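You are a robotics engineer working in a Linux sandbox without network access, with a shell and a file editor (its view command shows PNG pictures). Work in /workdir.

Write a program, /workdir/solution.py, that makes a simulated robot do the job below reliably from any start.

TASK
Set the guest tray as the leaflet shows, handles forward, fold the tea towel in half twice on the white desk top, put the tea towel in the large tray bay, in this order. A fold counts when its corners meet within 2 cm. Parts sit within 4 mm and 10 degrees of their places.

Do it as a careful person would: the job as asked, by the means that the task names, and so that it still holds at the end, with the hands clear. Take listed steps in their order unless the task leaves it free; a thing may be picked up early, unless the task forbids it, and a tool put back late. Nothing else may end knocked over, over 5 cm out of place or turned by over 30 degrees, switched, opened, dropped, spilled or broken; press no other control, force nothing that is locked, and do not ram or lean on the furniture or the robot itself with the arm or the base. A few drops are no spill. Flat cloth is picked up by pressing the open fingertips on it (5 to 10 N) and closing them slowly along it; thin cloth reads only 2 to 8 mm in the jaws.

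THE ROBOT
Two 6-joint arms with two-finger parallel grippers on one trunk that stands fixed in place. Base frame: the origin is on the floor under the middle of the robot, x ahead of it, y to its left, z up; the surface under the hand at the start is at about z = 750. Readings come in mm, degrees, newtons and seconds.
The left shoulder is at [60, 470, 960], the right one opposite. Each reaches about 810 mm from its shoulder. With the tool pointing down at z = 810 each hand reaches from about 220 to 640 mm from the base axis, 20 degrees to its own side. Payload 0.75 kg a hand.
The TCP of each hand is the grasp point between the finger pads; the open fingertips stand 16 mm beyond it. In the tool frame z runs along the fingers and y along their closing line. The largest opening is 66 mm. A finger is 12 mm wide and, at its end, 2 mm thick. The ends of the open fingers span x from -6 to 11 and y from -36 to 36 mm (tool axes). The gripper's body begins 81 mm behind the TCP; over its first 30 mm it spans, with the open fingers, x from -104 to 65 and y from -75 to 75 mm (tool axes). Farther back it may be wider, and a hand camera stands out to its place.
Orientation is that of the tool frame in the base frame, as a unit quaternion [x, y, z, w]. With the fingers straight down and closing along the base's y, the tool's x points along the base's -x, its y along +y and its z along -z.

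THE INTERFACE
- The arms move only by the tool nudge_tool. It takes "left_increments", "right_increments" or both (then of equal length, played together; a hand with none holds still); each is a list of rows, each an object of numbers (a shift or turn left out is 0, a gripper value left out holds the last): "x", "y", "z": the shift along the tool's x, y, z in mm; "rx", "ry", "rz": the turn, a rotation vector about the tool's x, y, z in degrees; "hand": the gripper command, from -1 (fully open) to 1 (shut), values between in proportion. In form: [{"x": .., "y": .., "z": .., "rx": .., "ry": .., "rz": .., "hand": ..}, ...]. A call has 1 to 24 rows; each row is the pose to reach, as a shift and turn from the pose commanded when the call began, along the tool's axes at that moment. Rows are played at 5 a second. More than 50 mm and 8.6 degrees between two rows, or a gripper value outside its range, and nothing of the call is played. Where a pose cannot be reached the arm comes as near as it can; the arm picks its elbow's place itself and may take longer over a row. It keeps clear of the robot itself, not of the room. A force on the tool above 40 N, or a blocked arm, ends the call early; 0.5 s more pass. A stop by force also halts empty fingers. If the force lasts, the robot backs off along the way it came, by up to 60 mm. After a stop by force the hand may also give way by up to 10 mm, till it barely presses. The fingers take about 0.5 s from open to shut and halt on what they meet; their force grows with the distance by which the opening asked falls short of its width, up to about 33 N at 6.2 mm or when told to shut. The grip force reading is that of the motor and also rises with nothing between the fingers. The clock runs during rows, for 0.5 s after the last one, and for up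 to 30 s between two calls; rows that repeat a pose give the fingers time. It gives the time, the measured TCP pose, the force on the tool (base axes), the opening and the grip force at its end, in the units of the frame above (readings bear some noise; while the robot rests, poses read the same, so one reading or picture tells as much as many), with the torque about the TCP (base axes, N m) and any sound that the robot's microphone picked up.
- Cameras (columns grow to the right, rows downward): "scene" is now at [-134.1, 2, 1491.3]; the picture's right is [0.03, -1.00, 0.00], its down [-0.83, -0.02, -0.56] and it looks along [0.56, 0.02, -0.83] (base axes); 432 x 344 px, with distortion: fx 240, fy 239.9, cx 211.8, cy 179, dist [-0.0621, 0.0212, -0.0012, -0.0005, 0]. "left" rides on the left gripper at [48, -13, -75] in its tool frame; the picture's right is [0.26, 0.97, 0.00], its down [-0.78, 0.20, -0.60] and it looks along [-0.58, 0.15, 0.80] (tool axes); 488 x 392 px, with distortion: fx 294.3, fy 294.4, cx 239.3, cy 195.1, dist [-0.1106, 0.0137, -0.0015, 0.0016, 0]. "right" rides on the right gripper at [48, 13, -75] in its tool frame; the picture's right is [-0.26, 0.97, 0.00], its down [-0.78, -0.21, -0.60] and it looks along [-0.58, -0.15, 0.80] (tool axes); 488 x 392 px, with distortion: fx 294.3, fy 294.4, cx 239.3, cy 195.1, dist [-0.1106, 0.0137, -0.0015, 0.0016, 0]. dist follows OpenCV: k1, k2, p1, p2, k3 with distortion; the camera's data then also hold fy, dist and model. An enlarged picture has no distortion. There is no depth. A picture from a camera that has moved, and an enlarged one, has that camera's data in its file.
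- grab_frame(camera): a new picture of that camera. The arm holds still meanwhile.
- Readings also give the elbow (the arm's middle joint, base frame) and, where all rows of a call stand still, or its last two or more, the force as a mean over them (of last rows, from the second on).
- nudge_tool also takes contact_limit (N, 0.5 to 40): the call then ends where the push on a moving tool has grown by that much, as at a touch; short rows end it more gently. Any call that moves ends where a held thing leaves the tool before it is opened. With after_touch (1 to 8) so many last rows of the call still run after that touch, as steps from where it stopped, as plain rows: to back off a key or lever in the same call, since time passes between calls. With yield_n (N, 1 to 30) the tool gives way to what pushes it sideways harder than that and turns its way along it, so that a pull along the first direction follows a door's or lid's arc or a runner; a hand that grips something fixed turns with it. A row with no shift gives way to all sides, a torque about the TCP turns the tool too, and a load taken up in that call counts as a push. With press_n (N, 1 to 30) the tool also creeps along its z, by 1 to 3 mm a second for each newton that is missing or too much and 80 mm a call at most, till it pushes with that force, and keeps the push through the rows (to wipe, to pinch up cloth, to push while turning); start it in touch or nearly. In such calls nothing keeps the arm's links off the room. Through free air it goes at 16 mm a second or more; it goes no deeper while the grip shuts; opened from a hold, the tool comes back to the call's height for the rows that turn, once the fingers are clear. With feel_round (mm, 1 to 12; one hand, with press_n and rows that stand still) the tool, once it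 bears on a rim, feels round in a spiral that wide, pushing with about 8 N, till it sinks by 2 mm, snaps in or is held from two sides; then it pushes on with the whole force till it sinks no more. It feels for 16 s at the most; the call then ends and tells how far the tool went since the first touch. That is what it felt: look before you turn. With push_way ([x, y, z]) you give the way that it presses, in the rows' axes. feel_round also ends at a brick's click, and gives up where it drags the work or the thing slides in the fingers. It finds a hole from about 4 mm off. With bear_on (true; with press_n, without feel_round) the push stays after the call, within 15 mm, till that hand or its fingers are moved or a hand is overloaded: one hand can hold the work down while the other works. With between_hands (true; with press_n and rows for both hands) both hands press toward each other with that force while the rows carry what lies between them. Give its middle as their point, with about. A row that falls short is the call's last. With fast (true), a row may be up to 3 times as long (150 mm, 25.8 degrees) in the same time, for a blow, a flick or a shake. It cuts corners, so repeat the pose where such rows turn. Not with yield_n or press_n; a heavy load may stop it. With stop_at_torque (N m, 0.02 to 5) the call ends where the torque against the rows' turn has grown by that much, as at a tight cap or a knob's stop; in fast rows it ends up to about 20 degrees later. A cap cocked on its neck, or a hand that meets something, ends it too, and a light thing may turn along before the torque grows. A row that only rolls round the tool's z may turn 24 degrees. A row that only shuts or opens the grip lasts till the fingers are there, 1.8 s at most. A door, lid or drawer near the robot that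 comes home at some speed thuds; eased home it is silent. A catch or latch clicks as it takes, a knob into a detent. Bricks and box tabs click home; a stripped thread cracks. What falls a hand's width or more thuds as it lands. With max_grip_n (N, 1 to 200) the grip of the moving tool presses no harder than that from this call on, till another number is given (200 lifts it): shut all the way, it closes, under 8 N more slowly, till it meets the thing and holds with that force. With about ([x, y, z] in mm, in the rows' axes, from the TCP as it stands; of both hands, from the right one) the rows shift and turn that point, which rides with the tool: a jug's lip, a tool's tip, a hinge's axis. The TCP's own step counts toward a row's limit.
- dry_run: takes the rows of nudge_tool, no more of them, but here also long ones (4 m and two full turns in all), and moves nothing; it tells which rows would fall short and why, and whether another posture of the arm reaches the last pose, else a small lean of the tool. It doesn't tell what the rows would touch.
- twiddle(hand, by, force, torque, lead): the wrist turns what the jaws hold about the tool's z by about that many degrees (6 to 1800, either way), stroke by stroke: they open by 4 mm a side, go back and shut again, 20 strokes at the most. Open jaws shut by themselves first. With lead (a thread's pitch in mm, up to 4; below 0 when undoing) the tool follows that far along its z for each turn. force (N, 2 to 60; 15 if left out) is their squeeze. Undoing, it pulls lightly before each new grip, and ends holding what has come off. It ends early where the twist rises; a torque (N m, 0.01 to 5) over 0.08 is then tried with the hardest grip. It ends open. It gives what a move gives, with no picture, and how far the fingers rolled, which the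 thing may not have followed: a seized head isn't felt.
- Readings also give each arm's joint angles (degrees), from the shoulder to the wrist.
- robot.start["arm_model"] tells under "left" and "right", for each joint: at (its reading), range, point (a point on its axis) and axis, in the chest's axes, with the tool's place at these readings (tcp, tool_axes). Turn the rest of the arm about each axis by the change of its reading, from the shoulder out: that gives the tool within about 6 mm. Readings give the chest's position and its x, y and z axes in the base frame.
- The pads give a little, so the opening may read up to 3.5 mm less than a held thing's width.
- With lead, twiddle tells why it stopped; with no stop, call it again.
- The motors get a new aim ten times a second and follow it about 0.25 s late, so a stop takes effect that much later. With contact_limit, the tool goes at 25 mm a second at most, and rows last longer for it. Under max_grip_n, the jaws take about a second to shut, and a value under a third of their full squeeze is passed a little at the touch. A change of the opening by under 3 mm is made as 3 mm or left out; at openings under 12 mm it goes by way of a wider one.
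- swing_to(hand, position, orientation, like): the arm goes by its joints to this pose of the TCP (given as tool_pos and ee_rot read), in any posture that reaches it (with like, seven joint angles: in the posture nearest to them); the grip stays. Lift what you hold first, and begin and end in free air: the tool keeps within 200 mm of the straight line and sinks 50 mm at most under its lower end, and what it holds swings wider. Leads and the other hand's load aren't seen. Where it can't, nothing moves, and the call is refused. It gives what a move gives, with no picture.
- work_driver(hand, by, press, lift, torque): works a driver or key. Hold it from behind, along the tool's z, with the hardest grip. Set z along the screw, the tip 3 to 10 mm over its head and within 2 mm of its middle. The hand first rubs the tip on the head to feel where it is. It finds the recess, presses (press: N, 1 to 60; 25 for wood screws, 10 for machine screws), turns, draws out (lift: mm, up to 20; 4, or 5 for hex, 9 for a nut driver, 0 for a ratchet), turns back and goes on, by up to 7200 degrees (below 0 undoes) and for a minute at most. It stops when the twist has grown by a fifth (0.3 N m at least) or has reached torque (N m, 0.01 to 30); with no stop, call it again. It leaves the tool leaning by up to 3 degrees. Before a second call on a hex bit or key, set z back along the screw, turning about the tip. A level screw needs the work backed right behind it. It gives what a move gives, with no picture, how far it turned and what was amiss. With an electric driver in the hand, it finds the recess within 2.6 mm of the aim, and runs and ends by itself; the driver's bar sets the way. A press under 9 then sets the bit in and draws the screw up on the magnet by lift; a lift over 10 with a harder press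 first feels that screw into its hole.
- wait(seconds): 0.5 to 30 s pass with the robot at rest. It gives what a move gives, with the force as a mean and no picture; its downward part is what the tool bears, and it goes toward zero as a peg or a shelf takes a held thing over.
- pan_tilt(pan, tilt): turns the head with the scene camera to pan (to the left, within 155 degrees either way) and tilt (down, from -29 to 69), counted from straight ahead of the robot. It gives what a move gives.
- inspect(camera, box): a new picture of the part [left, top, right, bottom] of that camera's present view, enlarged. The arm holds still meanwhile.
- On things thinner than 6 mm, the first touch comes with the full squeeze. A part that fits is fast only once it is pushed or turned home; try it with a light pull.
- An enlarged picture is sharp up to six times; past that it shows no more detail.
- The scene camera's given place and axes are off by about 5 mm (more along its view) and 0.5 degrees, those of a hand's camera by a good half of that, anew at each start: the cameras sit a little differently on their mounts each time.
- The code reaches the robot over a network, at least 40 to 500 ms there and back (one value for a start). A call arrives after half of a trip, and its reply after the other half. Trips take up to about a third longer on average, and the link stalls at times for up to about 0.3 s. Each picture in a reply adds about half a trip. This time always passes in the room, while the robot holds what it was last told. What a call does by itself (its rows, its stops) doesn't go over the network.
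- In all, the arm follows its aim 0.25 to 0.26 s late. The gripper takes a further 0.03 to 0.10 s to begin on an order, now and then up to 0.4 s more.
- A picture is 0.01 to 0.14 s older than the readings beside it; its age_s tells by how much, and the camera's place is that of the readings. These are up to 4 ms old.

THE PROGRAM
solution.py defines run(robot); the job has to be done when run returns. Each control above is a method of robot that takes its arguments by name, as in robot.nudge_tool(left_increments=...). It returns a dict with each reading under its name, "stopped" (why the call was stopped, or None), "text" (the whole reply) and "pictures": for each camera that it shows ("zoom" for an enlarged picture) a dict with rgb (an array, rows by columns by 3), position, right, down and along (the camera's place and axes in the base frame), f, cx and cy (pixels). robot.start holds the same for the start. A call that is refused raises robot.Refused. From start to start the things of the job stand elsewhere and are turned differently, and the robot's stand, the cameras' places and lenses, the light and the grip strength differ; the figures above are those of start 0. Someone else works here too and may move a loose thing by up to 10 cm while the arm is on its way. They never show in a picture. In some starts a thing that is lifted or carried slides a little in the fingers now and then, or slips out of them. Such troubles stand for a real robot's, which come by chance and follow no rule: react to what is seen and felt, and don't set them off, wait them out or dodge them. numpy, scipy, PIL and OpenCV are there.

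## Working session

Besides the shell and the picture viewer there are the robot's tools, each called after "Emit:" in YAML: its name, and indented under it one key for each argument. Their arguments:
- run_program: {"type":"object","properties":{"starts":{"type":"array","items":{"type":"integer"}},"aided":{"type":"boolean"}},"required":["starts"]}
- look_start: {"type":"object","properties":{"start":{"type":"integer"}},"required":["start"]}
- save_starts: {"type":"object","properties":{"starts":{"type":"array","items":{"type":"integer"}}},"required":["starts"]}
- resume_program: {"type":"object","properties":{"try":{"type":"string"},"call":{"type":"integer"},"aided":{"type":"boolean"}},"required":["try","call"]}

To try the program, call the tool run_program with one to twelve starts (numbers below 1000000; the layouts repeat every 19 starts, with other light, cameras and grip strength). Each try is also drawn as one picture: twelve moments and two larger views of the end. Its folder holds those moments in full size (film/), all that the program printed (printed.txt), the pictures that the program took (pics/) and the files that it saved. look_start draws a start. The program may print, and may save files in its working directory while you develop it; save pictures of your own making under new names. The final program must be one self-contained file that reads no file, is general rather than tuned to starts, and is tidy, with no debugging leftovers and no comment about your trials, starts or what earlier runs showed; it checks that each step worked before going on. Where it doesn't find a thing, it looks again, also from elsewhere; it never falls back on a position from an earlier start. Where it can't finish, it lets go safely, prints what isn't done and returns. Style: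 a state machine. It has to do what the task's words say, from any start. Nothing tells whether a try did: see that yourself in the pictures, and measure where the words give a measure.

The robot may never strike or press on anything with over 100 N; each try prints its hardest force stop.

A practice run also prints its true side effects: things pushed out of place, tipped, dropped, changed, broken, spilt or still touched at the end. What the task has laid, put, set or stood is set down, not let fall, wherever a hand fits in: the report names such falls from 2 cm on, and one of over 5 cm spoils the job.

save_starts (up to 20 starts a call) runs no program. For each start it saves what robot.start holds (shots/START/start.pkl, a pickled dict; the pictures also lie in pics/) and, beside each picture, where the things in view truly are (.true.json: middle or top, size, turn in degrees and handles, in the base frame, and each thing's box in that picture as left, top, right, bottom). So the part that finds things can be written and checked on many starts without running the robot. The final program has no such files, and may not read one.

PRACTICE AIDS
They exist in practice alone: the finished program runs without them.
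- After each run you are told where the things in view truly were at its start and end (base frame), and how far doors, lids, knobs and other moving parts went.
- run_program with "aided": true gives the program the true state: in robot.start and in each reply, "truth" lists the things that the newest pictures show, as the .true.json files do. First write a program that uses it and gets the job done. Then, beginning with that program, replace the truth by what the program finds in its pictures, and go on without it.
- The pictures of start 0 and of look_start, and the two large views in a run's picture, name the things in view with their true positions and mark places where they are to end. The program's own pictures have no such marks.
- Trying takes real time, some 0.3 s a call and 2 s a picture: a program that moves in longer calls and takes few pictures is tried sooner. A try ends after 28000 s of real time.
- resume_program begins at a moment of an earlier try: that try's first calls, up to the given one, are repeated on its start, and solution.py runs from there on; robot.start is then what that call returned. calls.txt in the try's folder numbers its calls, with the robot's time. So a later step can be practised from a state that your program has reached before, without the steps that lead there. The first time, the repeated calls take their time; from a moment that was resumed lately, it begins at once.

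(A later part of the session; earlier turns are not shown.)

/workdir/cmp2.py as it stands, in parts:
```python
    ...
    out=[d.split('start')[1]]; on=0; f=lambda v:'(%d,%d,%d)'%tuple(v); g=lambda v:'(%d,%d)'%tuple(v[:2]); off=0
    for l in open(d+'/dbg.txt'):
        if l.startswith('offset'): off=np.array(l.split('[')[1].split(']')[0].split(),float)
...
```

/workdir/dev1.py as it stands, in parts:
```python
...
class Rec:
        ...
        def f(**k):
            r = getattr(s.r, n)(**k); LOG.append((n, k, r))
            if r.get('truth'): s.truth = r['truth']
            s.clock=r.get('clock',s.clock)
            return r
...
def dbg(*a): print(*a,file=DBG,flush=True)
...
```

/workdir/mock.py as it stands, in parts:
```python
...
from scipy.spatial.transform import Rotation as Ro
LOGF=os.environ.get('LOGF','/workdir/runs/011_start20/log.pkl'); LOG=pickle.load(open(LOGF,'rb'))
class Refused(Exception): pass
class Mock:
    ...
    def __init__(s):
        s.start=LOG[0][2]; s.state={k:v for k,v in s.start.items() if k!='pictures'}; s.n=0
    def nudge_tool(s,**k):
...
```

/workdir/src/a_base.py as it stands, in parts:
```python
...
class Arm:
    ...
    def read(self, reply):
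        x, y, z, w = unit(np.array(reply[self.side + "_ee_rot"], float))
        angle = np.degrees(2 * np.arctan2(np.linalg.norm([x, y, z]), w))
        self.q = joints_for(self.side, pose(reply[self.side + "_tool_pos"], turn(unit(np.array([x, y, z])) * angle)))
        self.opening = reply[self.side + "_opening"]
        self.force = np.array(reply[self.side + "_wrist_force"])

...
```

Emit:
run_program:
  starts: [431,450,469,488,507,526,545,564,583,602,621,640]
  aided: true

```text
start 431: the program ran to its end; ended at 183 s after 83 calls; force stops 0; side effects: none; picture: runs/018_start431/film.png
truly, at the start (base frame, mm): guest tray middle [413.0, 27.0, 760.0], turned -92.0 degrees; red cup holder middle [458.0, -195.0, 776.0], turned -180.0 degrees; small white cup middle [294.0, -300.0, 786.0], turned -90.0 degrees; yellow cup holder middle [294.0, -195.0, 776.0], turned -180.0 degrees; small white cup middle [324.0, -408.0, 780.0], turned -148.0 degrees; green cup holder middle [540.0, -195.0, 776.0], turned -180.0 degrees; small white cup middle [458.0, -300.0, 786.0], turned -90.0 degrees; blue cup holder middle [376.0, -195.0, 776.0], turned -180.0 degrees; small white cup middle [636.0, -386.0, 780.0], turned -70.0 degrees; tea towel middle [498.0, 432.0, 751.0], its own corners [[302.0, 592.0, 752.0], [281.0, 298.0, 751.0], [697.0, 272.0, 754.0], [713.0, 568.0, 752.0]], 99% lying open; white desk top top [507.0, 35.0, 750.0], turned -90.0 degrees; large tray bay top [359.0, 30.0, 755.0], turned -92.0 degrees; cup board middle [414.0, -250.0, 753.0], turned -90.0 degrees; tray leaflet middle [699.0, -60.0, 883.0], turned -90.0 degrees
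truly, at the end (base frame, mm): guest tray middle [413.0, 27.0, 760.0], turned -92.0 degrees; red cup holder middle [458.0, -195.0, 776.0], turned -180.0 degrees; small white cup middle [294.0, -300.0, 786.0], turned -90.0 degrees; yellow cup holder middle [294.0, -195.0, 776.0], turned -180.0 degrees; small white cup middle [324.0, -408.0, 780.0], turned -148.0 degrees; green cup holder middle [540.0, -195.0, 776.0], turned -180.0 degrees; small white cup middle [458.0, -300.0, 786.0], turned -90.0 degrees; blue cup holder middle [376.0, -195.0, 776.0], turned -180.0 degrees; small white cup middle [636.0, -386.0, 780.0], turned -70.0 degrees; tea towel middle [384.0, 296.0, 755.0], its own corners [[309.0, 412.0, 753.0], [335.0, 389.0, 751.0], [321.0, 385.0, 765.0], [330.0, 401.0, 757.0]], 27% lying open; white desk top top [507.0, 35.0, 750.0], turned -90.0 degrees; large tray bay top [359.0, 29.0, 755.0], turned -92.0 degrees; cup board middle [414.0, -250.0, 753.0], turned -90.0 degrees
real 366 cpu 5

start 450: the program ran to its end; ended at 148 s after 83 calls; force stops 0; side effects: none; picture: runs/018_start450/film.png
truly, at the start (base frame, mm): guest tray middle [413.0, 27.0, 760.0], turned -92.0 degrees; red cup holder middle [458.0, -195.0, 776.0], turned 180.0 degrees; small white cup middle [294.0, -300.0, 786.0], turned -90.0 degrees; yellow cup holder middle [294.0, -195.0, 776.0], turned 180.0 degrees; small white cup middle [324.0, -408.0, 780.0], turned -148.0 degrees; green cup holder middle [540.0, -195.0, 776.0], turned 180.0 degrees; small white cup middle [458.0, -300.0, 786.0], turned -90.0 degrees; blue cup holder middle [376.0, -195.0, 776.0], turned 180.0 degrees; small white cup middle [636.0, -386.0, 780.0],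 turned -70.0 degrees; tea towel middle [498.0, 432.0, 751.0], its own corners [[302.0, 592.0, 752.0], [281.0, 298.0, 751.0], [697.0, 271.0, 754.0], [713.0, 568.0, 752.0]], 99% lying open; white desk top top [507.0, 34.0, 750.0], turned -90.0 degrees; large tray bay top [359.0, 29.0, 755.0], turned -92.0 degrees; cup board middle [414.0, -250.0, 753.0], turned -90.0 degrees; tray leaflet middle [699.0, -60.0, 883.0], turned -90.0 degrees
truly, at the end (base frame, mm): guest tray middle [413.0, 27.0, 760.0], turned -92.0 degrees; red cup holder middle [458.0, -195.0, 776.0], turned 180.0 degrees; small white cup middle [294.0, -300.0, 786.0], turned -90.0 degrees; yellow cup holder middle [294.0, -195.0, 776.0], turned 180.0 degrees; small white cup middle [324.0, -408.0, 780.0], turned -148.0 degrees; green cup holder middle [540.0, -195.0, 776.0], turned 180.0 degrees; small white cup middle [458.0, -300.0, 786.0], turned -90.0 degrees; blue cup holder middle [376.0, -195.0, 776.0], turned 180.0 degrees; small white cup middle [636.0, -386.0, 780.0], turned -70.0 degrees; tea towel middle [386.0, 291.0, 760.0], its own corners [[316.0, 404.0, 753.0], [328.0, 345.0, 751.0], [310.0, 370.0, 754.0], [323.0, 385.0, 753.0]], 23% lying open; white desk top top [507.0, 34.0, 750.0], turned -90.0 degrees; large tray bay top [359.0, 29.0, 755.0], turned -92.0 degrees; cup board middle [414.0, -250.0, 753.0], turned -90.0 degrees
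real 331 cpu 5

start 469: the program ran to its end; ended at 225 s after 103 calls; force stops 0; side effects: none; picture: runs/018_start469/film.png
truly, at the start (base frame, mm): guest tray middle [413.0, 27.0, 760.0], turned -92.0 degrees; red cup holder middle [458.0, -195.0, 776.0], turned -180.0 degrees; small white cup middle [294.0, -300.0, 786.0], turned -90.0 degrees; yellow cup holder middle [294.0, -195.0, 776.0], turned -180.0 degrees; small white cup middle [324.0, -408.0, 780.0], turned -148.0 degrees; green cup holder middle [540.0, -195.0, 776.0], turned -180.0 degrees; small white cup middle [458.0, -300.0, 786.0], turned -90.0 degrees; blue cup holder middle [376.0, -195.0, 776.0], turned -180.0 degrees; small white cup middle [636.0, -386.0, 780.0], turned -70.0 degrees; tea towel middle [498.0, 432.0, 751.0], its own corners [[302.0, 592.0, 752.0], [281.0, 298.0, 751.0], [697.0, 272.0, 754.0], [713.0, 568.0, 752.0]], 99% lying open; white desk top top [507.0, 35.0, 750.0], turned -90.0 degrees; large tray bay top [359.0, 30.0, 755.0], turned -92.0 degrees; cup board middle [414.0, -250.0, 753.0], turned -90.0 degrees; tray leaflet middle [699.0, -60.0, 883.0], turned -90.0 degrees
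truly, at the end (base frame, mm): guest tray middle [413.0, 27.0, 760.0], turned -92.0 degrees; red cup holder middle [458.0, -195.0, 776.0], turned -180.0 degrees; small white cup middle [294.0, -300.0, 786.0], turned -90.0 degrees; yellow cup holder middle [294.0, -195.0, 776.0], turned -180.0 degrees; small white cup middle [324.0, -408.0, 780.0], turned -148.0 degrees; green cup holder middle [540.0, -195.0, 776.0], turned -180.0 degrees; small white cup middle [458.0, -300.0, 786.0], turned -90.0 degrees; blue cup holder middle [376.0, -195.0, 776.0], turned -180.0 degrees; small white cup middle [636.0, -386.0, 780.0], turned -70.0 degrees; tea towel middle [358.0, 312.0, 760.0], its own corners [[333.0, 372.0, 751.0], [354.0, 349.0, 751.0], [312.0, 471.0, 751.0], [329.0, 479.0, 751.0]], 30% lying open; white desk top top [507.0, 35.0, 750.0], turned -90.0 degrees; large tray bay top [359.0, 29.0, 755.0], turned -92.0 degrees; cup board middle [414.0, -250.0, 753.0], turned -90.0 degrees
real 611 cpu 6

start 488: the program ran to its end; ended at 197 s after 118 calls; force stops 0; side effects: none; picture: runs/018_start488/film.png
truly, at the start (base frame, mm): guest tray middle [413.0, 27.0, 760.0], turned -92.0 degrees; red cup holder middle [458.0, -195.0, 776.0], turned 180.0 degrees; small white cup middle [294.0, -300.0, 786.0], turned -90.0 degrees; yellow cup holder middle [294.0, -195.0, 776.0], turned 180.0 degrees; small white cup middle [324.0, -408.0, 780.0], turned -148.0 degrees; green cup holder middle [540.0, -195.0, 776.0], turned 180.0 degrees; small white cup middle [458.0, -300.0, 786.0], turned -90.0 degrees; blue cup holder middle [376.0, -195.0, 776.0], turned 180.0 degrees; small white cup middle [636.0, -386.0, 780.0],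 turned -70.0 degrees; tea towel middle [498.0, 432.0, 751.0], its own corners [[302.0, 592.0, 752.0], [281.0, 298.0, 751.0], [697.0, 271.0, 754.0], [713.0, 568.0, 752.0]], 99% lying open; white desk top top [507.0, 34.0, 750.0], turned -90.0 degrees; large tray bay top [359.0, 29.0, 755.0], turned -92.0 degrees; cup board middle [414.0, -250.0, 753.0], turned -90.0 degrees; tray leaflet middle [699.0, -60.0, 883.0], turned -90.0 degrees
truly, at the end (base frame, mm): guest tray middle [413.0, 27.0, 760.0], turned -92.0 degrees; red cup holder middle [458.0, -195.0, 776.0], turned 180.0 degrees; small white cup middle [294.0, -300.0, 786.0], turned -90.0 degrees; yellow cup holder middle [294.0, -195.0, 776.0], turned 180.0 degrees; small white cup middle [324.0, -408.0, 780.0], turned -148.0 degrees; green cup holder middle [540.0, -195.0, 776.0], turned 180.0 degrees; small white cup middle [458.0, -300.0, 786.0], turned -90.0 degrees; blue cup holder middle [376.0, -195.0, 776.0], turned 180.0 degrees; small white cup middle [636.0, -386.0, 780.0], turned -70.0 degrees; tea towel middle [373.0, 317.0, 760.0], its own corners [[392.0, 332.0, 751.0], [374.0, 334.0, 760.0], [359.0, 475.0, 753.0], [350.0, 482.0, 751.0]], 29% lying open; white desk top top [507.0, 34.0, 750.0], turned -90.0 degrees; large tray bay top [359.0, 29.0, 755.0], turned -92.0 degrees; cup board middle [414.0, -250.0, 753.0], turned -90.0 degrees
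real 513 cpu 6

start 507: the program ran to its end; ended at 157 s after 84 calls; force stops 0; side effects: none; picture: runs/018_start507/film.png
truly, at the start (base frame, mm): guest tray middle [413.0, 27.0, 760.0], turned -92.0 degrees; red cup holder middle [458.0, -195.0, 776.0], turned -180.0 degrees; small white cup middle [294.0, -300.0, 786.0], turned -90.0 degrees; yellow cup holder middle [294.0, -195.0, 776.0], turned -180.0 degrees; small white cup middle [324.0, -408.0, 780.0], turned -148.0 degrees; green cup holder middle [540.0, -195.0, 776.0], turned -180.0 degrees; small white cup middle [458.0, -300.0, 786.0], turned -90.0 degrees; blue cup holder middle [376.0, -195.0, 776.0], turned -180.0 degrees; small white cup middle [636.0, -386.0, 780.0], turned -70.0 degrees; tea towel middle [498.0, 432.0, 751.0], its own corners [[302.0, 592.0, 752.0], [281.0, 298.0, 751.0], [697.0, 272.0, 754.0], [713.0, 568.0, 752.0]], 99% lying open; white desk top top [507.0, 35.0, 750.0], turned -90.0 degrees; large tray bay top [359.0, 30.0, 755.0], turned -92.0 degrees; cup board middle [414.0, -250.0, 753.0], turned -90.0 degrees
truly, at the end (base frame, mm): guest tray middle [413.0, 27.0, 760.0], turned -92.0 degrees; red cup holder middle [458.0, -195.0, 776.0], turned -180.0 degrees; small white cup middle [294.0, -300.0, 786.0], turned -90.0 degrees; yellow cup holder middle [294.0, -195.0, 776.0], turned -180.0 degrees; small white cup middle [324.0, -408.0, 780.0], turned -148.0 degrees; green cup holder middle [540.0, -195.0, 776.0], turned -180.0 degrees; small white cup middle [458.0, -300.0, 786.0], turned -90.0 degrees; blue cup holder middle [376.0, -195.0, 776.0], turned -180.0 degrees; small white cup middle [636.0, -386.0, 780.0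], turned -70.0 degrees; tea towel middle [394.0, 292.0, 763.0], its own corners [[310.0, 361.0, 753.0], [334.0, 333.0, 751.0], [333.0, 348.0, 769.0], [322.0, 353.0, 756.0]], 19% lying open; white desk top top [507.0, 35.0, 750.0], turned -90.0 degrees; large tray bay top [359.0, 29.0, 755.0], turned -92.0 degrees; cup board middle [414.0, -250.0, 753.0], turned -90.0 degrees
real 319 cpu 5

start 526: the program ran to its end; ended at 180 s after 104 calls; force stops 0; side effects: none; picture: runs/018_start526/film.png
truly, at the start (base frame, mm): guest tray middle [413.0, 27.0, 760.0], turned -92.0 degrees; red cup holder middle [458.0, -195.0, 776.0], turned -180.0 degrees; small white cup middle [294.0, -300.0, 786.0], turned -90.0 degrees; yellow cup holder middle [294.0, -195.0, 776.0], turned -180.0 degrees; small white cup middle [324.0, -408.0, 780.0], turned -148.0 degrees; green cup holder middle [540.0, -195.0, 776.0], turned -180.0 degrees; small white cup middle [458.0, -300.0, 786.0], turned -90.0 degrees; blue cup holder middle [376.0, -195.0, 776.0], turned -180.0 degrees; small white cup middle [636.0, -386.0, 780.0], turned -70.0 degrees; tea towel middle [498.0, 432.0, 751.0], its own corners [[302.0, 592.0, 752.0], [281.0, 298.0, 751.0], [697.0, 272.0, 754.0], [713.0, 568.0, 752.0]], 99% lying open; white desk top top [507.0, 35.0, 750.0], turned -90.0 degrees; large tray bay top [359.0, 30.0, 755.0], turned -92.0 degrees; cup board middle [414.0, -250.0, 753.0], turned -90.0 degrees; tray leaflet middle [699.0, -60.0, 883.0], turned -90.0 degrees
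truly, at the end (base frame, mm): guest tray middle [413.0, 27.0, 760.0], turned -92.0 degrees; red cup holder middle [458.0, -195.0, 776.0], turned -180.0 degrees; small white cup middle [294.0, -300.0, 786.0], turned -90.0 degrees; yellow cup holder middle [294.0, -195.0, 776.0], turned -180.0 degrees; small white cup middle [324.0, -408.0, 780.0], turned -148.0 degrees; green cup holder middle [540.0, -195.0, 776.0], turned -180.0 degrees; small white cup middle [458.0, -300.0, 786.0], turned -90.0 degrees; blue cup holder middle [376.0, -195.0, 776.0], turned -180.0 degrees; small white cup middle [636.0, -386.0, 780.0], turned -70.0 degrees; tea towel middle [385.0, 294.0, 756.0], its own corners [[322.0, 408.0, 752.0], [344.0, 376.0, 751.0], [302.0, 386.0, 758.0], [327.0, 397.0, 755.0]], 26% lying open; white desk top top [507.0, 35.0, 750.0], turned -90.0 degrees; large tray bay top [359.0, 29.0, 755.0], turned -92.0 degrees; cup board middle [414.0, -250.0, 753.0], turned -90.0 degrees
real 444 cpu 6

start 545: the program ran to its end; ended at 185 s after 103 calls; force stops 0; side effects: none; picture: runs/018_start545/film.png
truly, at the start (base frame, mm): guest tray middle [413.0, 27.0, 760.0], turned -92.0 degrees; red cup holder middle [458.0, -195.0, 776.0], turned 180.0 degrees; small white cup middle [294.0, -300.0, 786.0], turned -90.0 degrees; yellow cup holder middle [294.0, -195.0, 776.0], turned 180.0 degrees; small white cup middle [324.0, -408.0, 780.0], turned -148.0 degrees; green cup holder middle [540.0, -195.0, 776.0], turned 180.0 degrees; small white cup middle [458.0, -300.0, 786.0], turned -90.0 degrees; blue cup holder middle [376.0, -195.0, 776.0], turned 180.0 degrees; small white cup middle [636.0, -386.0, 780.0],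 turned -70.0 degrees; tea towel middle [498.0, 432.0, 751.0], its own corners [[302.0, 592.0, 752.0], [281.0, 298.0, 751.0], [697.0, 271.0, 754.0], [713.0, 568.0, 752.0]], 99% lying open; white desk top top [507.0, 34.0, 750.0], turned -90.0 degrees; large tray bay top [359.0, 29.0, 755.0], turned -92.0 degrees; cup board middle [414.0, -250.0, 753.0], turned -90.0 degrees; tray leaflet middle [699.0, -60.0, 883.0], turned -90.0 degrees
truly, at the end (base frame, mm): guest tray middle [413.0, 27.0, 760.0], turned -92.0 degrees; red cup holder middle [458.0, -195.0, 776.0], turned 180.0 degrees; small white cup middle [294.0, -300.0, 786.0], turned -90.0 degrees; yellow cup holder middle [294.0, -195.0, 776.0], turned 180.0 degrees; small white cup middle [324.0, -408.0, 780.0], turned -148.0 degrees; green cup holder middle [540.0, -195.0, 776.0], turned 180.0 degrees; small white cup middle [458.0, -300.0, 786.0], turned -90.0 degrees; blue cup holder middle [376.0, -195.0, 776.0], turned 180.0 degrees; small white cup middle [636.0, -386.0, 780.0], turned -70.0 degrees; tea towel middle [386.0, 296.0, 758.0], its own corners [[325.0, 409.0, 751.0], [342.0, 382.0, 751.0], [327.0, 391.0, 767.0], [337.0, 405.0, 756.0]], 24% lying open; white desk top top [507.0, 34.0, 750.0], turned -90.0 degrees; large tray bay top [359.0, 29.0, 755.0], turned -92.0 degrees; cup board middle [414.0, -250.0, 753.0], turned -90.0 degrees
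real 479 cpu 6

start 564: the program ran to its end; ended at 181 s after 104 calls; force stops 0; side effects: none; picture: runs/018_start564/film.png
truly, at the start (base frame, mm): guest tray middle [413.0, 27.0, 760.0], turned -92.0 degrees; red cup holder middle [458.0, -195.0, 776.0], turned 180.0 degrees; small white cup middle [294.0, -300.0, 786.0], turned -90.0 degrees; yellow cup holder middle [294.0, -195.0, 776.0], turned 180.0 degrees; small white cup middle [324.0, -408.0, 780.0], turned -148.0 degrees; green cup holder middle [540.0, -195.0, 776.0], turned 180.0 degrees; small white cup middle [458.0, -300.0, 786.0], turned -90.0 degrees; blue cup holder middle [376.0, -195.0, 776.0], turned 180.0 degrees; small white cup middle [636.0, -386.0, 780.0], turned -70.0 degrees; tea towel middle [498.0, 432.0, 751.0], its own corners [[302.0, 592.0, 752.0], [281.0, 298.0, 751.0], [697.0, 271.0, 754.0], [713.0, 568.0, 752.0]], 99% lying open; white desk top top [507.0, 34.0, 750.0], turned -90.0 degrees; large tray bay top [359.0, 29.0, 755.0], turned -92.0 degrees; cup board middle [414.0, -250.0, 753.0], turned -90.0 degrees; tray leaflet middle [699.0, -60.0, 883.0], turned -90.0 degrees
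truly, at the end (base frame, mm): guest tray middle [413.0, 27.0, 760.0], turned -92.0 degrees; red cup holder middle [458.0, -195.0, 776.0], turned 180.0 degrees; small white cup middle [294.0, -300.0, 786.0], turned -90.0 degrees; yellow cup holder middle [294.0, -195.0, 776.0], turned 180.0 degrees; small white cup middle [324.0, -408.0, 780.0], turned -148.0 degrees; green cup holder middle [540.0, -195.0, 776.0], turned 180.0 degrees; small white cup middle [458.0, -300.0, 786.0], turned -90.0 degrees; blue cup holder middle [376.0, -195.0, 776.0], turned 180.0 degrees; small white cup middle [636.0, -386.0, 780.0], turned -70.0 degrees; tea towel middle [381.0, 294.0, 759.0], its own corners [[322.0, 374.0, 751.0], [325.0, 356.0, 751.0], [318.0, 392.0, 765.0], [317.0, 395.0, 754.0]], 24% lying open; white desk top top [507.0, 34.0, 750.0], turned -90.0 degrees; large tray bay top [359.0, 29.0, 755.0], turned -92.0 degrees; cup board middle [414.0, -250.0, 753.0], turned -90.0 degrees
real 459 cpu 5

start 583: the program ran to its end; ended at 94 s after 45 calls; force stops 0; side effects: none; picture: runs/018_start583/film.png
truly, at the start (base frame, mm): guest tray middle [413.0, 27.0, 760.0], turned -92.0 degrees; red cup holder middle [458.0, -195.0, 776.0], turned 180.0 degrees; small white cup middle [294.0, -300.0, 786.0], turned -90.0 degrees; yellow cup holder middle [294.0, -195.0, 776.0], turned 180.0 degrees; small white cup middle [324.0, -408.0, 780.0], turned -148.0 degrees; green cup holder middle [540.0, -195.0, 776.0], turned 180.0 degrees; small white cup middle [458.0, -300.0, 786.0], turned -90.0 degrees; blue cup holder middle [376.0, -195.0, 776.0], turned 180.0 degrees; small white cup middle [636.0, -386.0, 780.0], turned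 -70.0 degrees; tea towel middle [498.0, 432.0, 751.0], its own corners [[302.0, 592.0, 752.0], [281.0, 298.0, 751.0], [697.0, 271.0, 754.0], [713.0, 568.0, 752.0]], 99% lying open; white desk top top [507.0, 34.0, 750.0], turned -90.0 degrees; large tray bay top [359.0, 29.0, 755.0], turned -92.0 degrees; cup board middle [414.0, -250.0, 753.0], turned -90.0 degrees; tray leaflet middle [699.0, -60.0, 883.0], turned -90.0 degrees
truly, at the end (base frame, mm): guest tray middle [413.0, 27.0, 760.0], turned -92.0 degrees; red cup holder middle [458.0, -195.0, 776.0], turned 180.0 degrees; small white cup middle [294.0, -300.0, 786.0], turned -90.0 degrees; yellow cup holder middle [294.0, -195.0, 776.0], turned 180.0 degrees; small white cup middle [324.0, -408.0, 780.0], turned -148.0 degrees; green cup holder middle [540.0, -195.0, 776.0], turned 180.0 degrees; small white cup middle [458.0, -300.0, 786.0], turned -90.0 degrees; blue cup holder middle [376.0, -195.0, 776.0], turned 180.0 degrees; small white cup middle [636.0, -386.0, 780.0], turned -70.0 degrees; tea towel middle [434.0, 304.0, 764.0], its own corners [[402.0, 355.0, 756.0], [460.0, 348.0, 754.0], [482.0, 410.0, 751.0], [320.0, 410.0, 751.0]], 25% lying open; white desk top top [507.0, 34.0, 750.0], turned -90.0 degrees; large tray bay top [359.0, 29.0, 755.0], turned -92.0 degrees; cup board middle [414.0, -250.0, 753.0], turned -90.0 degrees
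real 176 cpu 4

start 602: the program ran to its end; ended at 85 s after 45 calls; force stops 0; side effects: none; picture: runs/018_start602/film.png
truly, at the start (base frame, mm): guest tray middle [413.0, 27.0, 760.0], turned -92.0 degrees; red cup holder middle [458.0, -195.0, 776.0], turned 180.0 degrees; small white cup middle [294.0, -300.0, 786.0], turned -90.0 degrees; yellow cup holder middle [294.0, -195.0, 776.0], turned 180.0 degrees; small white cup middle [324.0, -408.0, 780.0], turned -148.0 degrees; green cup holder middle [540.0, -195.0, 776.0], turned 180.0 degrees; small white cup middle [458.0, -300.0, 786.0], turned -90.0 degrees; blue cup holder middle [376.0, -195.0, 776.0], turned 180.0 degrees; small white cup middle [636.0, -386.0, 780.0], turned -70.0 degrees; tea towel middle [498.0, 432.0, 751.0], its own corners [[302.0, 592.0, 752.0], [281.0, 298.0, 751.0], [697.0, 271.0, 754.0], [713.0, 568.0, 752.0]], 99% lying open; white desk top top [507.0, 34.0, 750.0], turned -90.0 degrees; large tray bay top [359.0, 29.0, 755.0], turned -92.0 degrees; cup board middle [414.0, -250.0, 753.0], turned -90.0 degrees; tray leaflet middle [699.0, -60.0, 883.0], turned -90.0 degrees
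truly, at the end (base frame, mm): guest tray middle [413.0, 27.0, 760.0], turned -92.0 degrees; red cup holder middle [458.0, -195.0, 776.0], turned 180.0 degrees; small white cup middle [294.0, -300.0, 786.0], turned -90.0 degrees; yellow cup holder middle [294.0, -195.0, 776.0], turned 180.0 degrees; small white cup middle [324.0, -408.0, 780.0], turned -148.0 degrees; green cup holder middle [540.0, -195.0, 776.0], turned 180.0 degrees; small white cup middle [458.0, -300.0, 786.0], turned -90.0 degrees; blue cup holder middle [376.0, -195.0, 776.0], turned 180.0 degrees; small white cup middle [636.0, -386.0, 780.0], turned -70.0 degrees; tea towel middle [446.0, 300.0, 764.0], its own corners [[463.0, 377.0, 752.0], [395.0, 336.0, 752.0], [471.0, 324.0, 752.0], [506.0, 367.0, 754.0]], 24% lying open; white desk top top [507.0, 34.0, 750.0], turned -90.0 degrees; large tray bay top [359.0, 29.0, 755.0], turned -92.0 degrees; cup board middle [414.0, -250.0, 753.0], turned -90.0 degrees
real 170 cpu 4

start 621: the program ran to its end; ended at 94 s after 46 calls; force stops 0; side effects: none; picture: runs/018_start621/film.png
truly, at the start (base frame, mm): guest tray middle [413.0, 27.0, 760.0], turned -92.0 degrees; red cup holder middle [458.0, -195.0, 776.0], turned -180.0 degrees; small white cup middle [294.0, -300.0, 786.0], turned -90.0 degrees; yellow cup holder middle [294.0, -195.0, 776.0], turned -180.0 degrees; small white cup middle [324.0, -408.0, 780.0], turned -148.0 degrees; green cup holder middle [540.0, -195.0, 776.0], turned -180.0 degrees; small white cup middle [458.0, -300.0, 786.0], turned -90.0 degrees; blue cup holder middle [376.0, -195.0, 776.0], turned -180.0 degrees; small white cup middle [636.0, -386.0, 780.0], turned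 -70.0 degrees; tea towel middle [498.0, 432.0, 751.0], its own corners [[302.0, 592.0, 752.0], [281.0, 298.0, 751.0], [697.0, 272.0, 754.0], [713.0, 568.0, 752.0]], 99% lying open; white desk top top [507.0, 35.0, 750.0], turned -90.0 degrees; large tray bay top [359.0, 30.0, 755.0], turned -92.0 degrees; cup board middle [414.0, -250.0, 753.0], turned -90.0 degrees; tray leaflet middle [699.0, -60.0, 883.0], turned -90.0 degrees
truly, at the end (base frame, mm): guest tray middle [413.0, 27.0, 760.0], turned -92.0 degrees; red cup holder middle [458.0, -195.0, 776.0], turned -180.0 degrees; small white cup middle [294.0, -300.0, 786.0], turned -90.0 degrees; yellow cup holder middle [294.0, -195.0, 776.0], turned -180.0 degrees; small white cup middle [324.0, -408.0, 780.0], turned -148.0 degrees; green cup holder middle [540.0, -195.0, 776.0], turned -180.0 degrees; small white cup middle [458.0, -300.0, 786.0], turned -90.0 degrees; blue cup holder middle [376.0, -195.0, 776.0], turned -180.0 degrees; small white cup middle [636.0, -386.0, 780.0], turned -70.0 degrees; tea towel middle [504.0, 433.0, 751.0], its own corners [[310.0, 593.0, 752.0], [288.0, 299.0, 751.0], [701.0, 272.0, 754.0], [716.0, 569.0, 752.0]], 99% lying open; white desk top top [507.0, 35.0, 750.0], turned -90.0 degrees; large tray bay top [359.0, 29.0, 755.0], turned -92.0 degrees; cup board middle [414.0, -250.0, 753.0], turned -90.0 degrees
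real 98 cpu 4

start 640: the program ran to its end; ended at 214 s after 106 calls; force stops 0; side effects: none; picture: runs/018_start640/film.png
truly, at the start (base frame, mm): guest tray middle [413.0, 27.0, 760.0], turned -92.0 degrees; red cup holder middle [458.0, -195.0, 776.0], turned -180.0 degrees; small white cup middle [294.0, -300.0, 786.0], turned -90.0 degrees; yellow cup holder middle [294.0, -195.0, 776.0], turned -180.0 degrees; small white cup middle [324.0, -408.0, 780.0], turned -148.0 degrees; green cup holder middle [540.0, -195.0, 776.0], turned -180.0 degrees; small white cup middle [458.0, -300.0, 786.0], turned -90.0 degrees; blue cup holder middle [376.0, -195.0, 776.0], turned -180.0 degrees; small white cup middle [636.0, -386.0, 780.0], turned -70.0 degrees; tea towel middle [498.0, 432.0, 751.0], its own corners [[302.0, 592.0, 752.0], [281.0, 298.0, 751.0], [697.0, 272.0, 754.0], [713.0, 568.0, 752.0]], 99% lying open; white desk top top [507.0, 35.0, 750.0], turned -90.0 degrees; large tray bay top [359.0, 30.0, 755.0], turned -92.0 degrees; cup board middle [414.0, -250.0, 753.0], turned -90.0 degrees; tray leaflet middle [699.0, -60.0, 883.0], turned -90.0 degrees
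truly, at the end (base frame, mm): guest tray middle [413.0, 27.0, 760.0], turned -92.0 degrees; red cup holder middle [458.0, -195.0, 776.0], turned -180.0 degrees; small white cup middle [294.0, -300.0, 786.0], turned -90.0 degrees; yellow cup holder middle [294.0, -195.0, 776.0], turned -180.0 degrees; small white cup middle [324.0, -408.0, 780.0], turned -148.0 degrees; green cup holder middle [540.0, -195.0, 776.0], turned -180.0 degrees; small white cup middle [458.0, -300.0, 786.0], turned -90.0 degrees; blue cup holder middle [376.0, -195.0, 776.0], turned -180.0 degrees; small white cup middle [636.0, -386.0, 780.0], turned -70.0 degrees; tea towel middle [366.0, 300.0, 760.0], its own corners [[300.0, 386.0, 751.0], [321.0, 368.0, 751.0], [312.0, 401.0, 803.0], [352.0, 404.0, 751.0]], 24% lying open; white desk top top [507.0, 35.0, 750.0], turned -90.0 degrees; large tray bay top [359.0, 29.0, 755.0], turned -92.0 degrees; cup board middle [414.0, -250.0, 753.0], turned -90.0 degrees
real 526 cpu 6
```

```bash
cd /workdir; cat > cmp3.py <<'E'
import sys,re,glob,numpy as np,ast
for run in sys.argv[1:]:
  for d in sorted(glob.glob(f'runs/{run}_*'),key=lambda s:int(s.split('start')[1])):
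    out=[d.split('start')[1]]; prev=None
    for l in open(d+'/dbg.txt'):
        if l.startswith('VARIANT'): out.append(l[8:].strip()+' |')
        if 'closed' in l: out.append('o%.1f'%float(l.split()[-1]))
        if 'left the tool' in l or 'stopped' in l: out.append('STOP')
        m=re.match(r'  towel (\w*) (\d+) (\[\[.*\]\]) (\S+) (\S+)',l)
        if m:
            c=np.array(ast.literal_eval(m[3]),float); u=c[3]-c[0]; u[2]=0; u/=np.linalg.norm(u)+1e-9
            if m[1] in('SECOND','BAY'): u=np.array([0,1,0.])
            v=np.array([-u[1],u[0],0]); f=lambda w:'(%d,%d,%d)'%(round(w@u),round(w@v),w[2])
            if m[1] in('MID','FLAP'): out.append('N'+f(c[1]-c[0])+'F'+f(c[2]-c[3])+'d%d/%d'%(np.linalg.norm(c[0]-prev[0]),np.linalg.norm(c[3]-prev[3])))
            if m[1] in('MID','FLAP','begin'): prev=c
            if m[1] in('SECOND','BAY'): out.append(m[1][:3]+' 10'+f(c[1]-c[0])+' 23'+f(c[2]-c[3])+' 30'+f(c[3]-c[0])+' max %d'%max(np.linalg.norm(a-b) for a in c for b in c))
    print(*out)
E
cat > sheet.py <<'E'
import pickle,glob,re,cv2,numpy as np,sys
# sheet.py RUN tags crop(l,t,r,b) [starts]
run,tags=sys.argv[1],sys.argv[2].split(','); l_,t_,r_,b_=map(int,sys.argv[3].split(',')); cols=[]
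for d in sorted(glob.glob(f'runs/{run}_*'),key=lambda s:int(s.split('start')[1])):
    if sys.argv[4:] and d.split('start')[1] not in sys.argv[4:]: continue
    LOG=pickle.load(open(d+'/log.pkl','rb')); p=[]
    for l in open(d+'/dbg.txt'):
        m=re.match(r'  towel (\S*) (\d+) ',l)
        if m and m[1] in tags:
            x=LOG[int(m[2])][2]['pictures']['zoom']['rgb']; p.append(np.clip(x[t_:b_,l_:r_].astype(float)*135/np.median(x),0,255).astype(np.uint8))
    if not p: continue
    im=np.vstack(p)[:,:,::-1].copy(); cv2.putText(im,d.split('start')[1],(3,14),0,0.5,(0,255,255),1); cols.append(im)
H=max(len(c) for c in cols); cv2.imwrite('v/a.png',np.hstack([np.pad(c,((0,H-len(c)),(0,0),(0,0))) for c in cols]))
E
python3 cmp3.py 017 018; python3 sheet.py 017 MID,FLAP,hang,SECOND 50,20,290,290 203 222 241 260 279 298 336 355
```

```text
203 A 110 110 0 40 | o2.4 N(77,-272,-1)F(-7,-21,13)d9/21 o2.2 N(8,-31,7)F(-15,-9,10)d18/6 o7.0 SEC 10(-14,-12,3) 23(-71,157,28) 30(72,-125,1) max 174
222 A 110 140 0 20 | o1.9 N(56,-282,-1)F(-27,-31,65)d37/100 o1.9 N(23,-29,8)F(-41,-39,35)d20/21 o3.0 SEC 10(-8,31,5) 23(-52,-35,16) 30(52,50,-1) max 72
241 A 140 110 0 0 | o2.5 N(69,-266,-1)F(-15,-16,11)d33/86 o2.2 N(23,-19,6)F(-22,-12,10)d10/5 o4.1 SEC 10(35,-30,0) 23(1,-9,26) 30(46,8,0) max 53
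260 A 140 140 0 40 | o1.9 N(69,-266,-1)F(-14,-20,13)d38/89 o2.4 N(25,-16,6)F(-38,-12,11)d7/6 o3.6 SEC 10(22,-54,0) 23(-45,10,15) 30(44,-10,0) max 60
279 A 170 140 0 20 | o1.8 N(32,-199,-1)F(-21,-4,15)d70/44 o2.3 N(28,-33,0)F(-28,-16,15)d46/30 o11.0 SEC 10(-27,-39,1) 23(-15,31,13) 30(19,-393,0) max 393
298 A 140 110 1 40 | o3.2 N(67,-282,-1)F(-19,-31,48)d41/99 o3.5 N(171,-175,-1)F(-44,-21,13)d7/34 o2.3 N(4,-33,6)F(-42,-25,11)d29/2 o0.0 SEC 10(-32,-9,6) 23(-31,38,11) 30(60,-402,-4) max 406
317 A 140 170 0 20 | o2.3 N(68,-264,-1)F(-11,-20,10)d34/83 o2.3 N(40,-22,6)F(-29,-16,9)d18/22 o3.2 SEC 10(6,-74,0) 23(-44,8,-1) 30(29,-13,16) max 74
336 A 80 140 0 40 | o1.9 N(73,-272,-1)F(-7,-26,11)d17/30 o1.8 N(26,-13,6)F(-36,-14,10)d5/5 o2.6 SEC 10(9,-74,2) 23(-17,-8,10) 30(-4,-9,1) max 74
355 A 170 110 1 20 | o2.2 N(107,-271,-1)F(-6,3,11)d24/15 o6.5 N(178,-202,-1)F(-11,18,12)d3/10 o2.4 N(5,-20,13)F(-11,18,11)d15/0 o3.2 SEC 10(-24,-9,-2) 23(-6,16,16) 30(2,-10,1) max 31
374 B 110 140 0 40 | o2.6 N(-18,-26,-9)F(-99,-280,2)d300/147 o1.9 N(-20,-15,-12)F(13,-36,-6)d27/288 o3.2 SEC 10(86,3,-1) 23(0,-55,-8) 30(73,18,7) max 86
393 B 140 140 0 20 | o2.8 N(-18,-13,-17)F(-70,-231,-13)d295/110 o2.0 N(-20,-14,-11)F(-1,-43,1)d15/226 o3.4 SEC 10(44,-14,1) 23(16,11,4) 30(11,-28,0) max 46
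412 B 170 110 0 40 | o2.3 N(-10,9,-21)F(-93,-249,-24)d295/119 o2.3 N(-25,2,-11)F(-3,-57,-6)d18/255 o2.9 SEC 10(42,28,2) 23(5,-61,-12) 30(25,40,15) max 62
431 E 70 140 110 40 | o1.9 N(103,-261,-1)F(-6,-3,4)d7/8 o2.4 N(10,-29,7)F(-14,-1,6)d17/4 o8.4 SEC 10(-23,-26,-2) 23(-16,9,8) 30(-11,-21,4) max 34
450 E 70 120 130 20 | o2.1 N(113,-269,-1)F(-14,-2,8)d16/8 o1.8 N(15,-17,8)F(-18,-4,9)d11/1 o3.5 SEC 10(-59,-12,-2) 23(-15,13,1) 30(-19,-7,0) max 60
469 E 130 140 110 40 | o2.4 N(116,-239,-1)F(-134,-107,5)d6/5 o3.8 N(193,-177,-1)F(-4,12,0)d132/41 o2.6 N(16,-19,8)F(-5,12,1)d22/1 o3.6 SEC 10(-23,-21,0) 23(-8,17,0) 30(107,4,0) max 132
488 E 130 120 140 20 | o2.0 N(110,-247,-1)F(-138,-128,8)d5/5 o0.0 o2.2 N(201,-173,-1)F(-7,-8,2)d142/45 o2.0 N(24,-21,18)F(-7,-9,2)d25/1 o4.1 SEC 10(2,18,9) 23(-7,-9,2) 30(150,42,0) max 155
507 E 40 140 130 40 | o2.0 N(89,-273,-1)F(-3,-19,14)d7/7 o1.8 N(10,-28,5)F(-7,-18,12)d20/4 o3.0 SEC 10(-28,-24,-2) 23(-5,-11,13) 30(-8,-12,3) max 36
526 E 210 140 150 20 | o1.9 N(139,-200,-1)F(-164,-202,2)d5/12 o1.6 N(134,-200,-1)F(0,-5,5)d8/12 o2.5 N(11,-28,7)F(-6,3,6)d19/9 o3.1 SEC 10(-32,-22,-1) 23(-11,25,3) 30(-11,-5,3) max 43
545 E 210 120 170 40 | o2.5 N(122,-181,-1)F(-168,-184,2)d4/10 o2.5 N(113,-190,-1)F(-3,-3,11)d9/13 o2.2 N(13,-26,7)F(-8,-2,11)d21/12 o3.1 SEC 10(-27,-17,0) 23(-14,10,11) 30(-4,-12,5) max 31
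564 N 210 140 135 20 | o1.9 N(153,-186,-1)F(-159,-182,2)d2/7 o1.9 N(8,-16,6)F(-147,-192,2)d17/5 o1.9 N(12,-14,6)F(0,-9,9)d15/15 o6.6 SEC 10(-18,-3,0) 23(-3,-1,11) 30(21,5,3) max 39
583 F 0 50 0 40 | o2.5
602 F 1 50 0 40 | o2.0
621 F 0 30 0 40 | o0.0
640 E 100 160 130 0 | o2.2 N(131,-254,-1)F(-27,-63,6)d8/9 o2.9 N(156,-239,-1)F(-30,-17,34)d46/22 o1.8 N(9,-18,7)F(-31,-20,34)d8/2 o3.2 SEC 10(-18,-21,0) 23(-3,40,52) 30(18,-52,0) max 65
```

View /workdir/v/a.png

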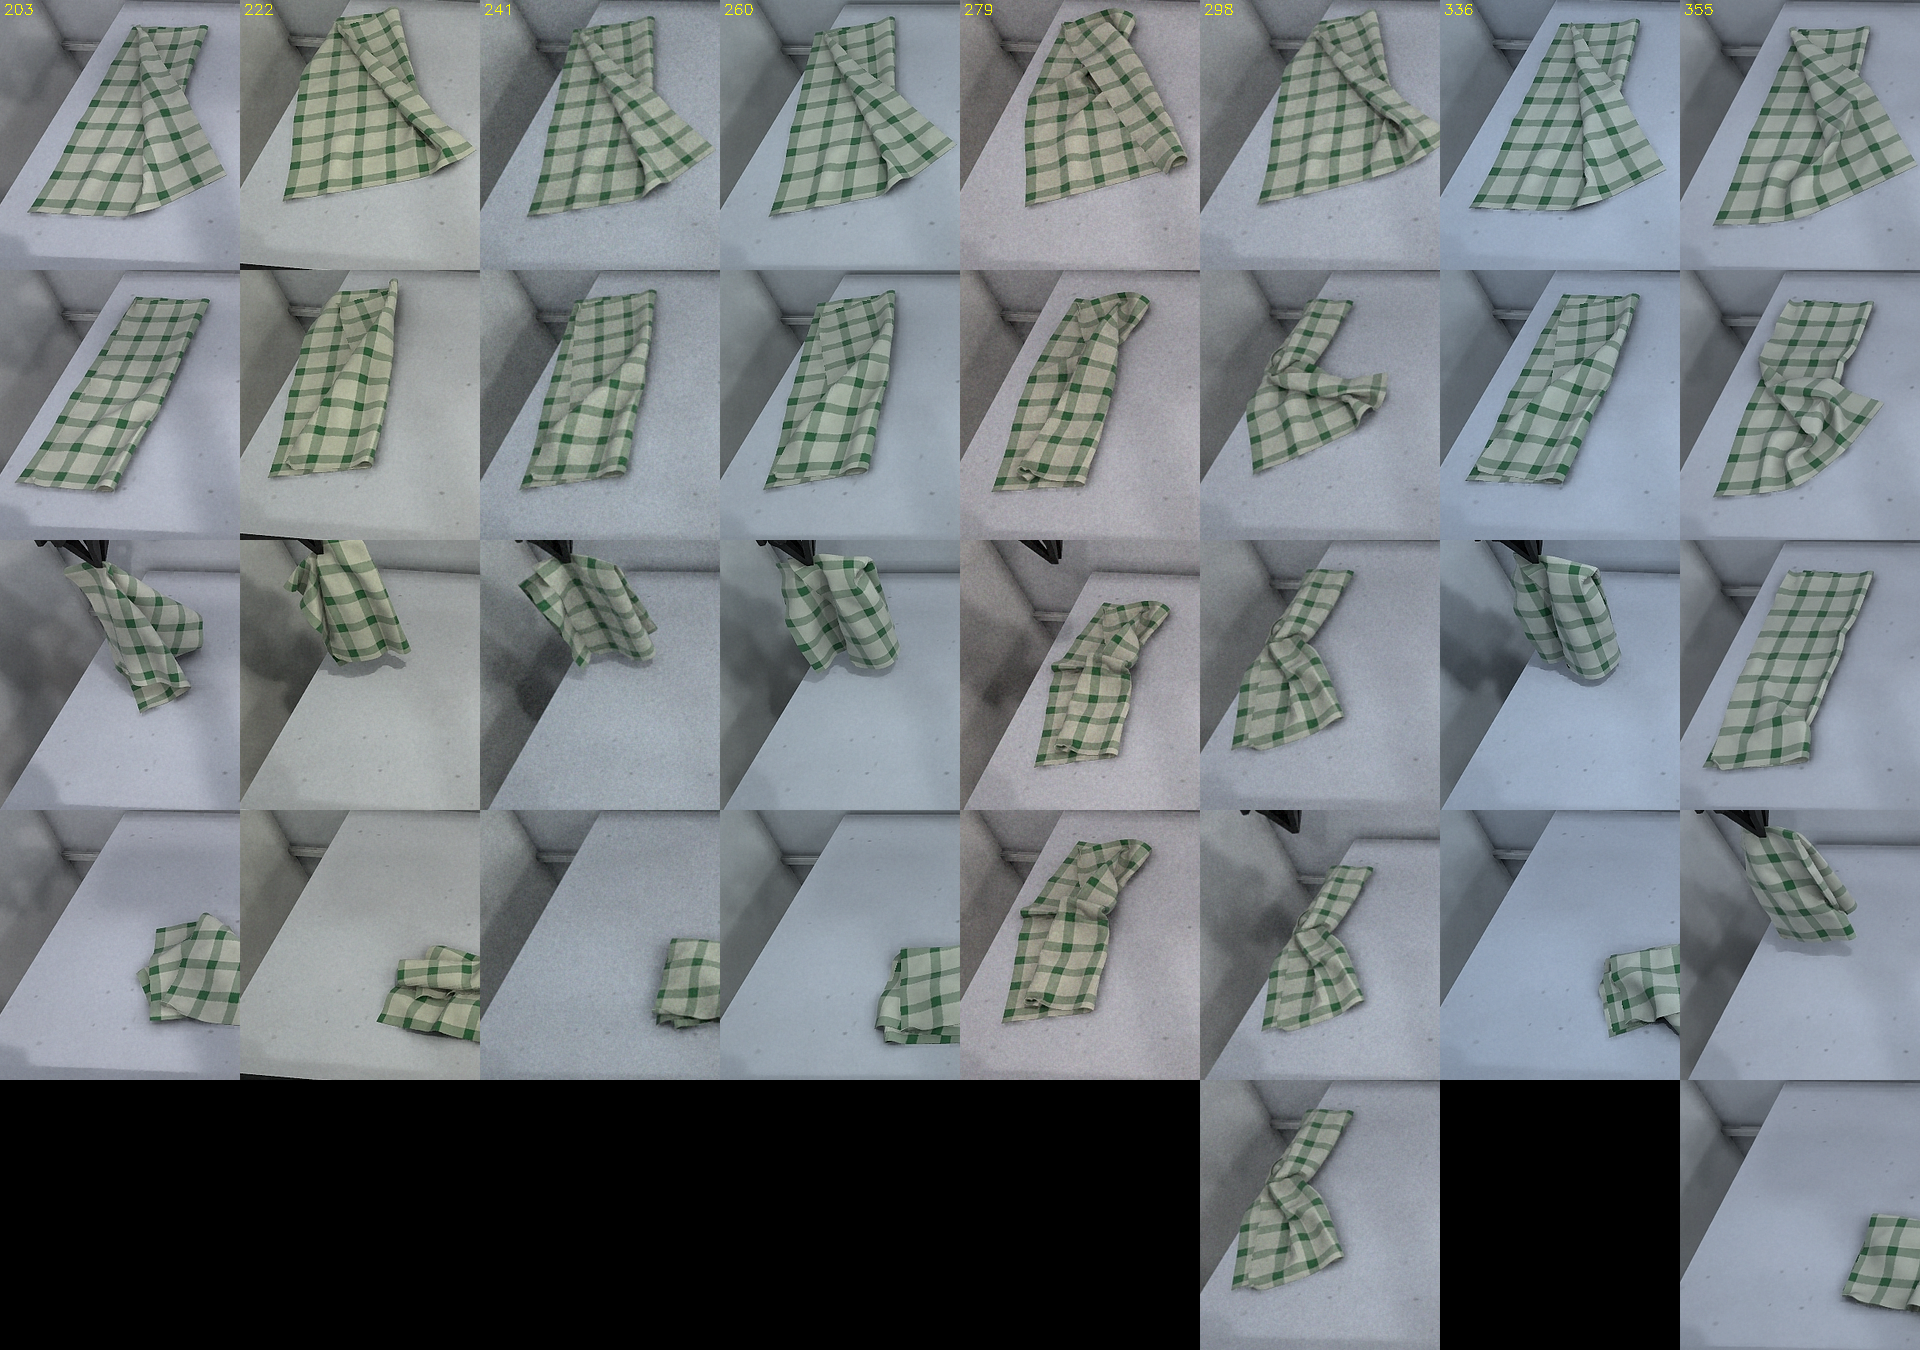

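```bash
cd /workdir; cp v/a.png v/b.png; sleep 2; python3 - <<'E'
import re
s=open('sheet.py').read().replace("'v/a.png'","os.environ.get('OUT','v/a.png')").replace("import pickle,","import os,pickle,")
open('sheet.py','w').write(s)
E
OUT=v/c.png python3 sheet.py 018 MID,FLAP,hang,SECOND,FLAT 50,20,290,290 431 450 507 526 545 564 583 602
```

```text
(no output)
```

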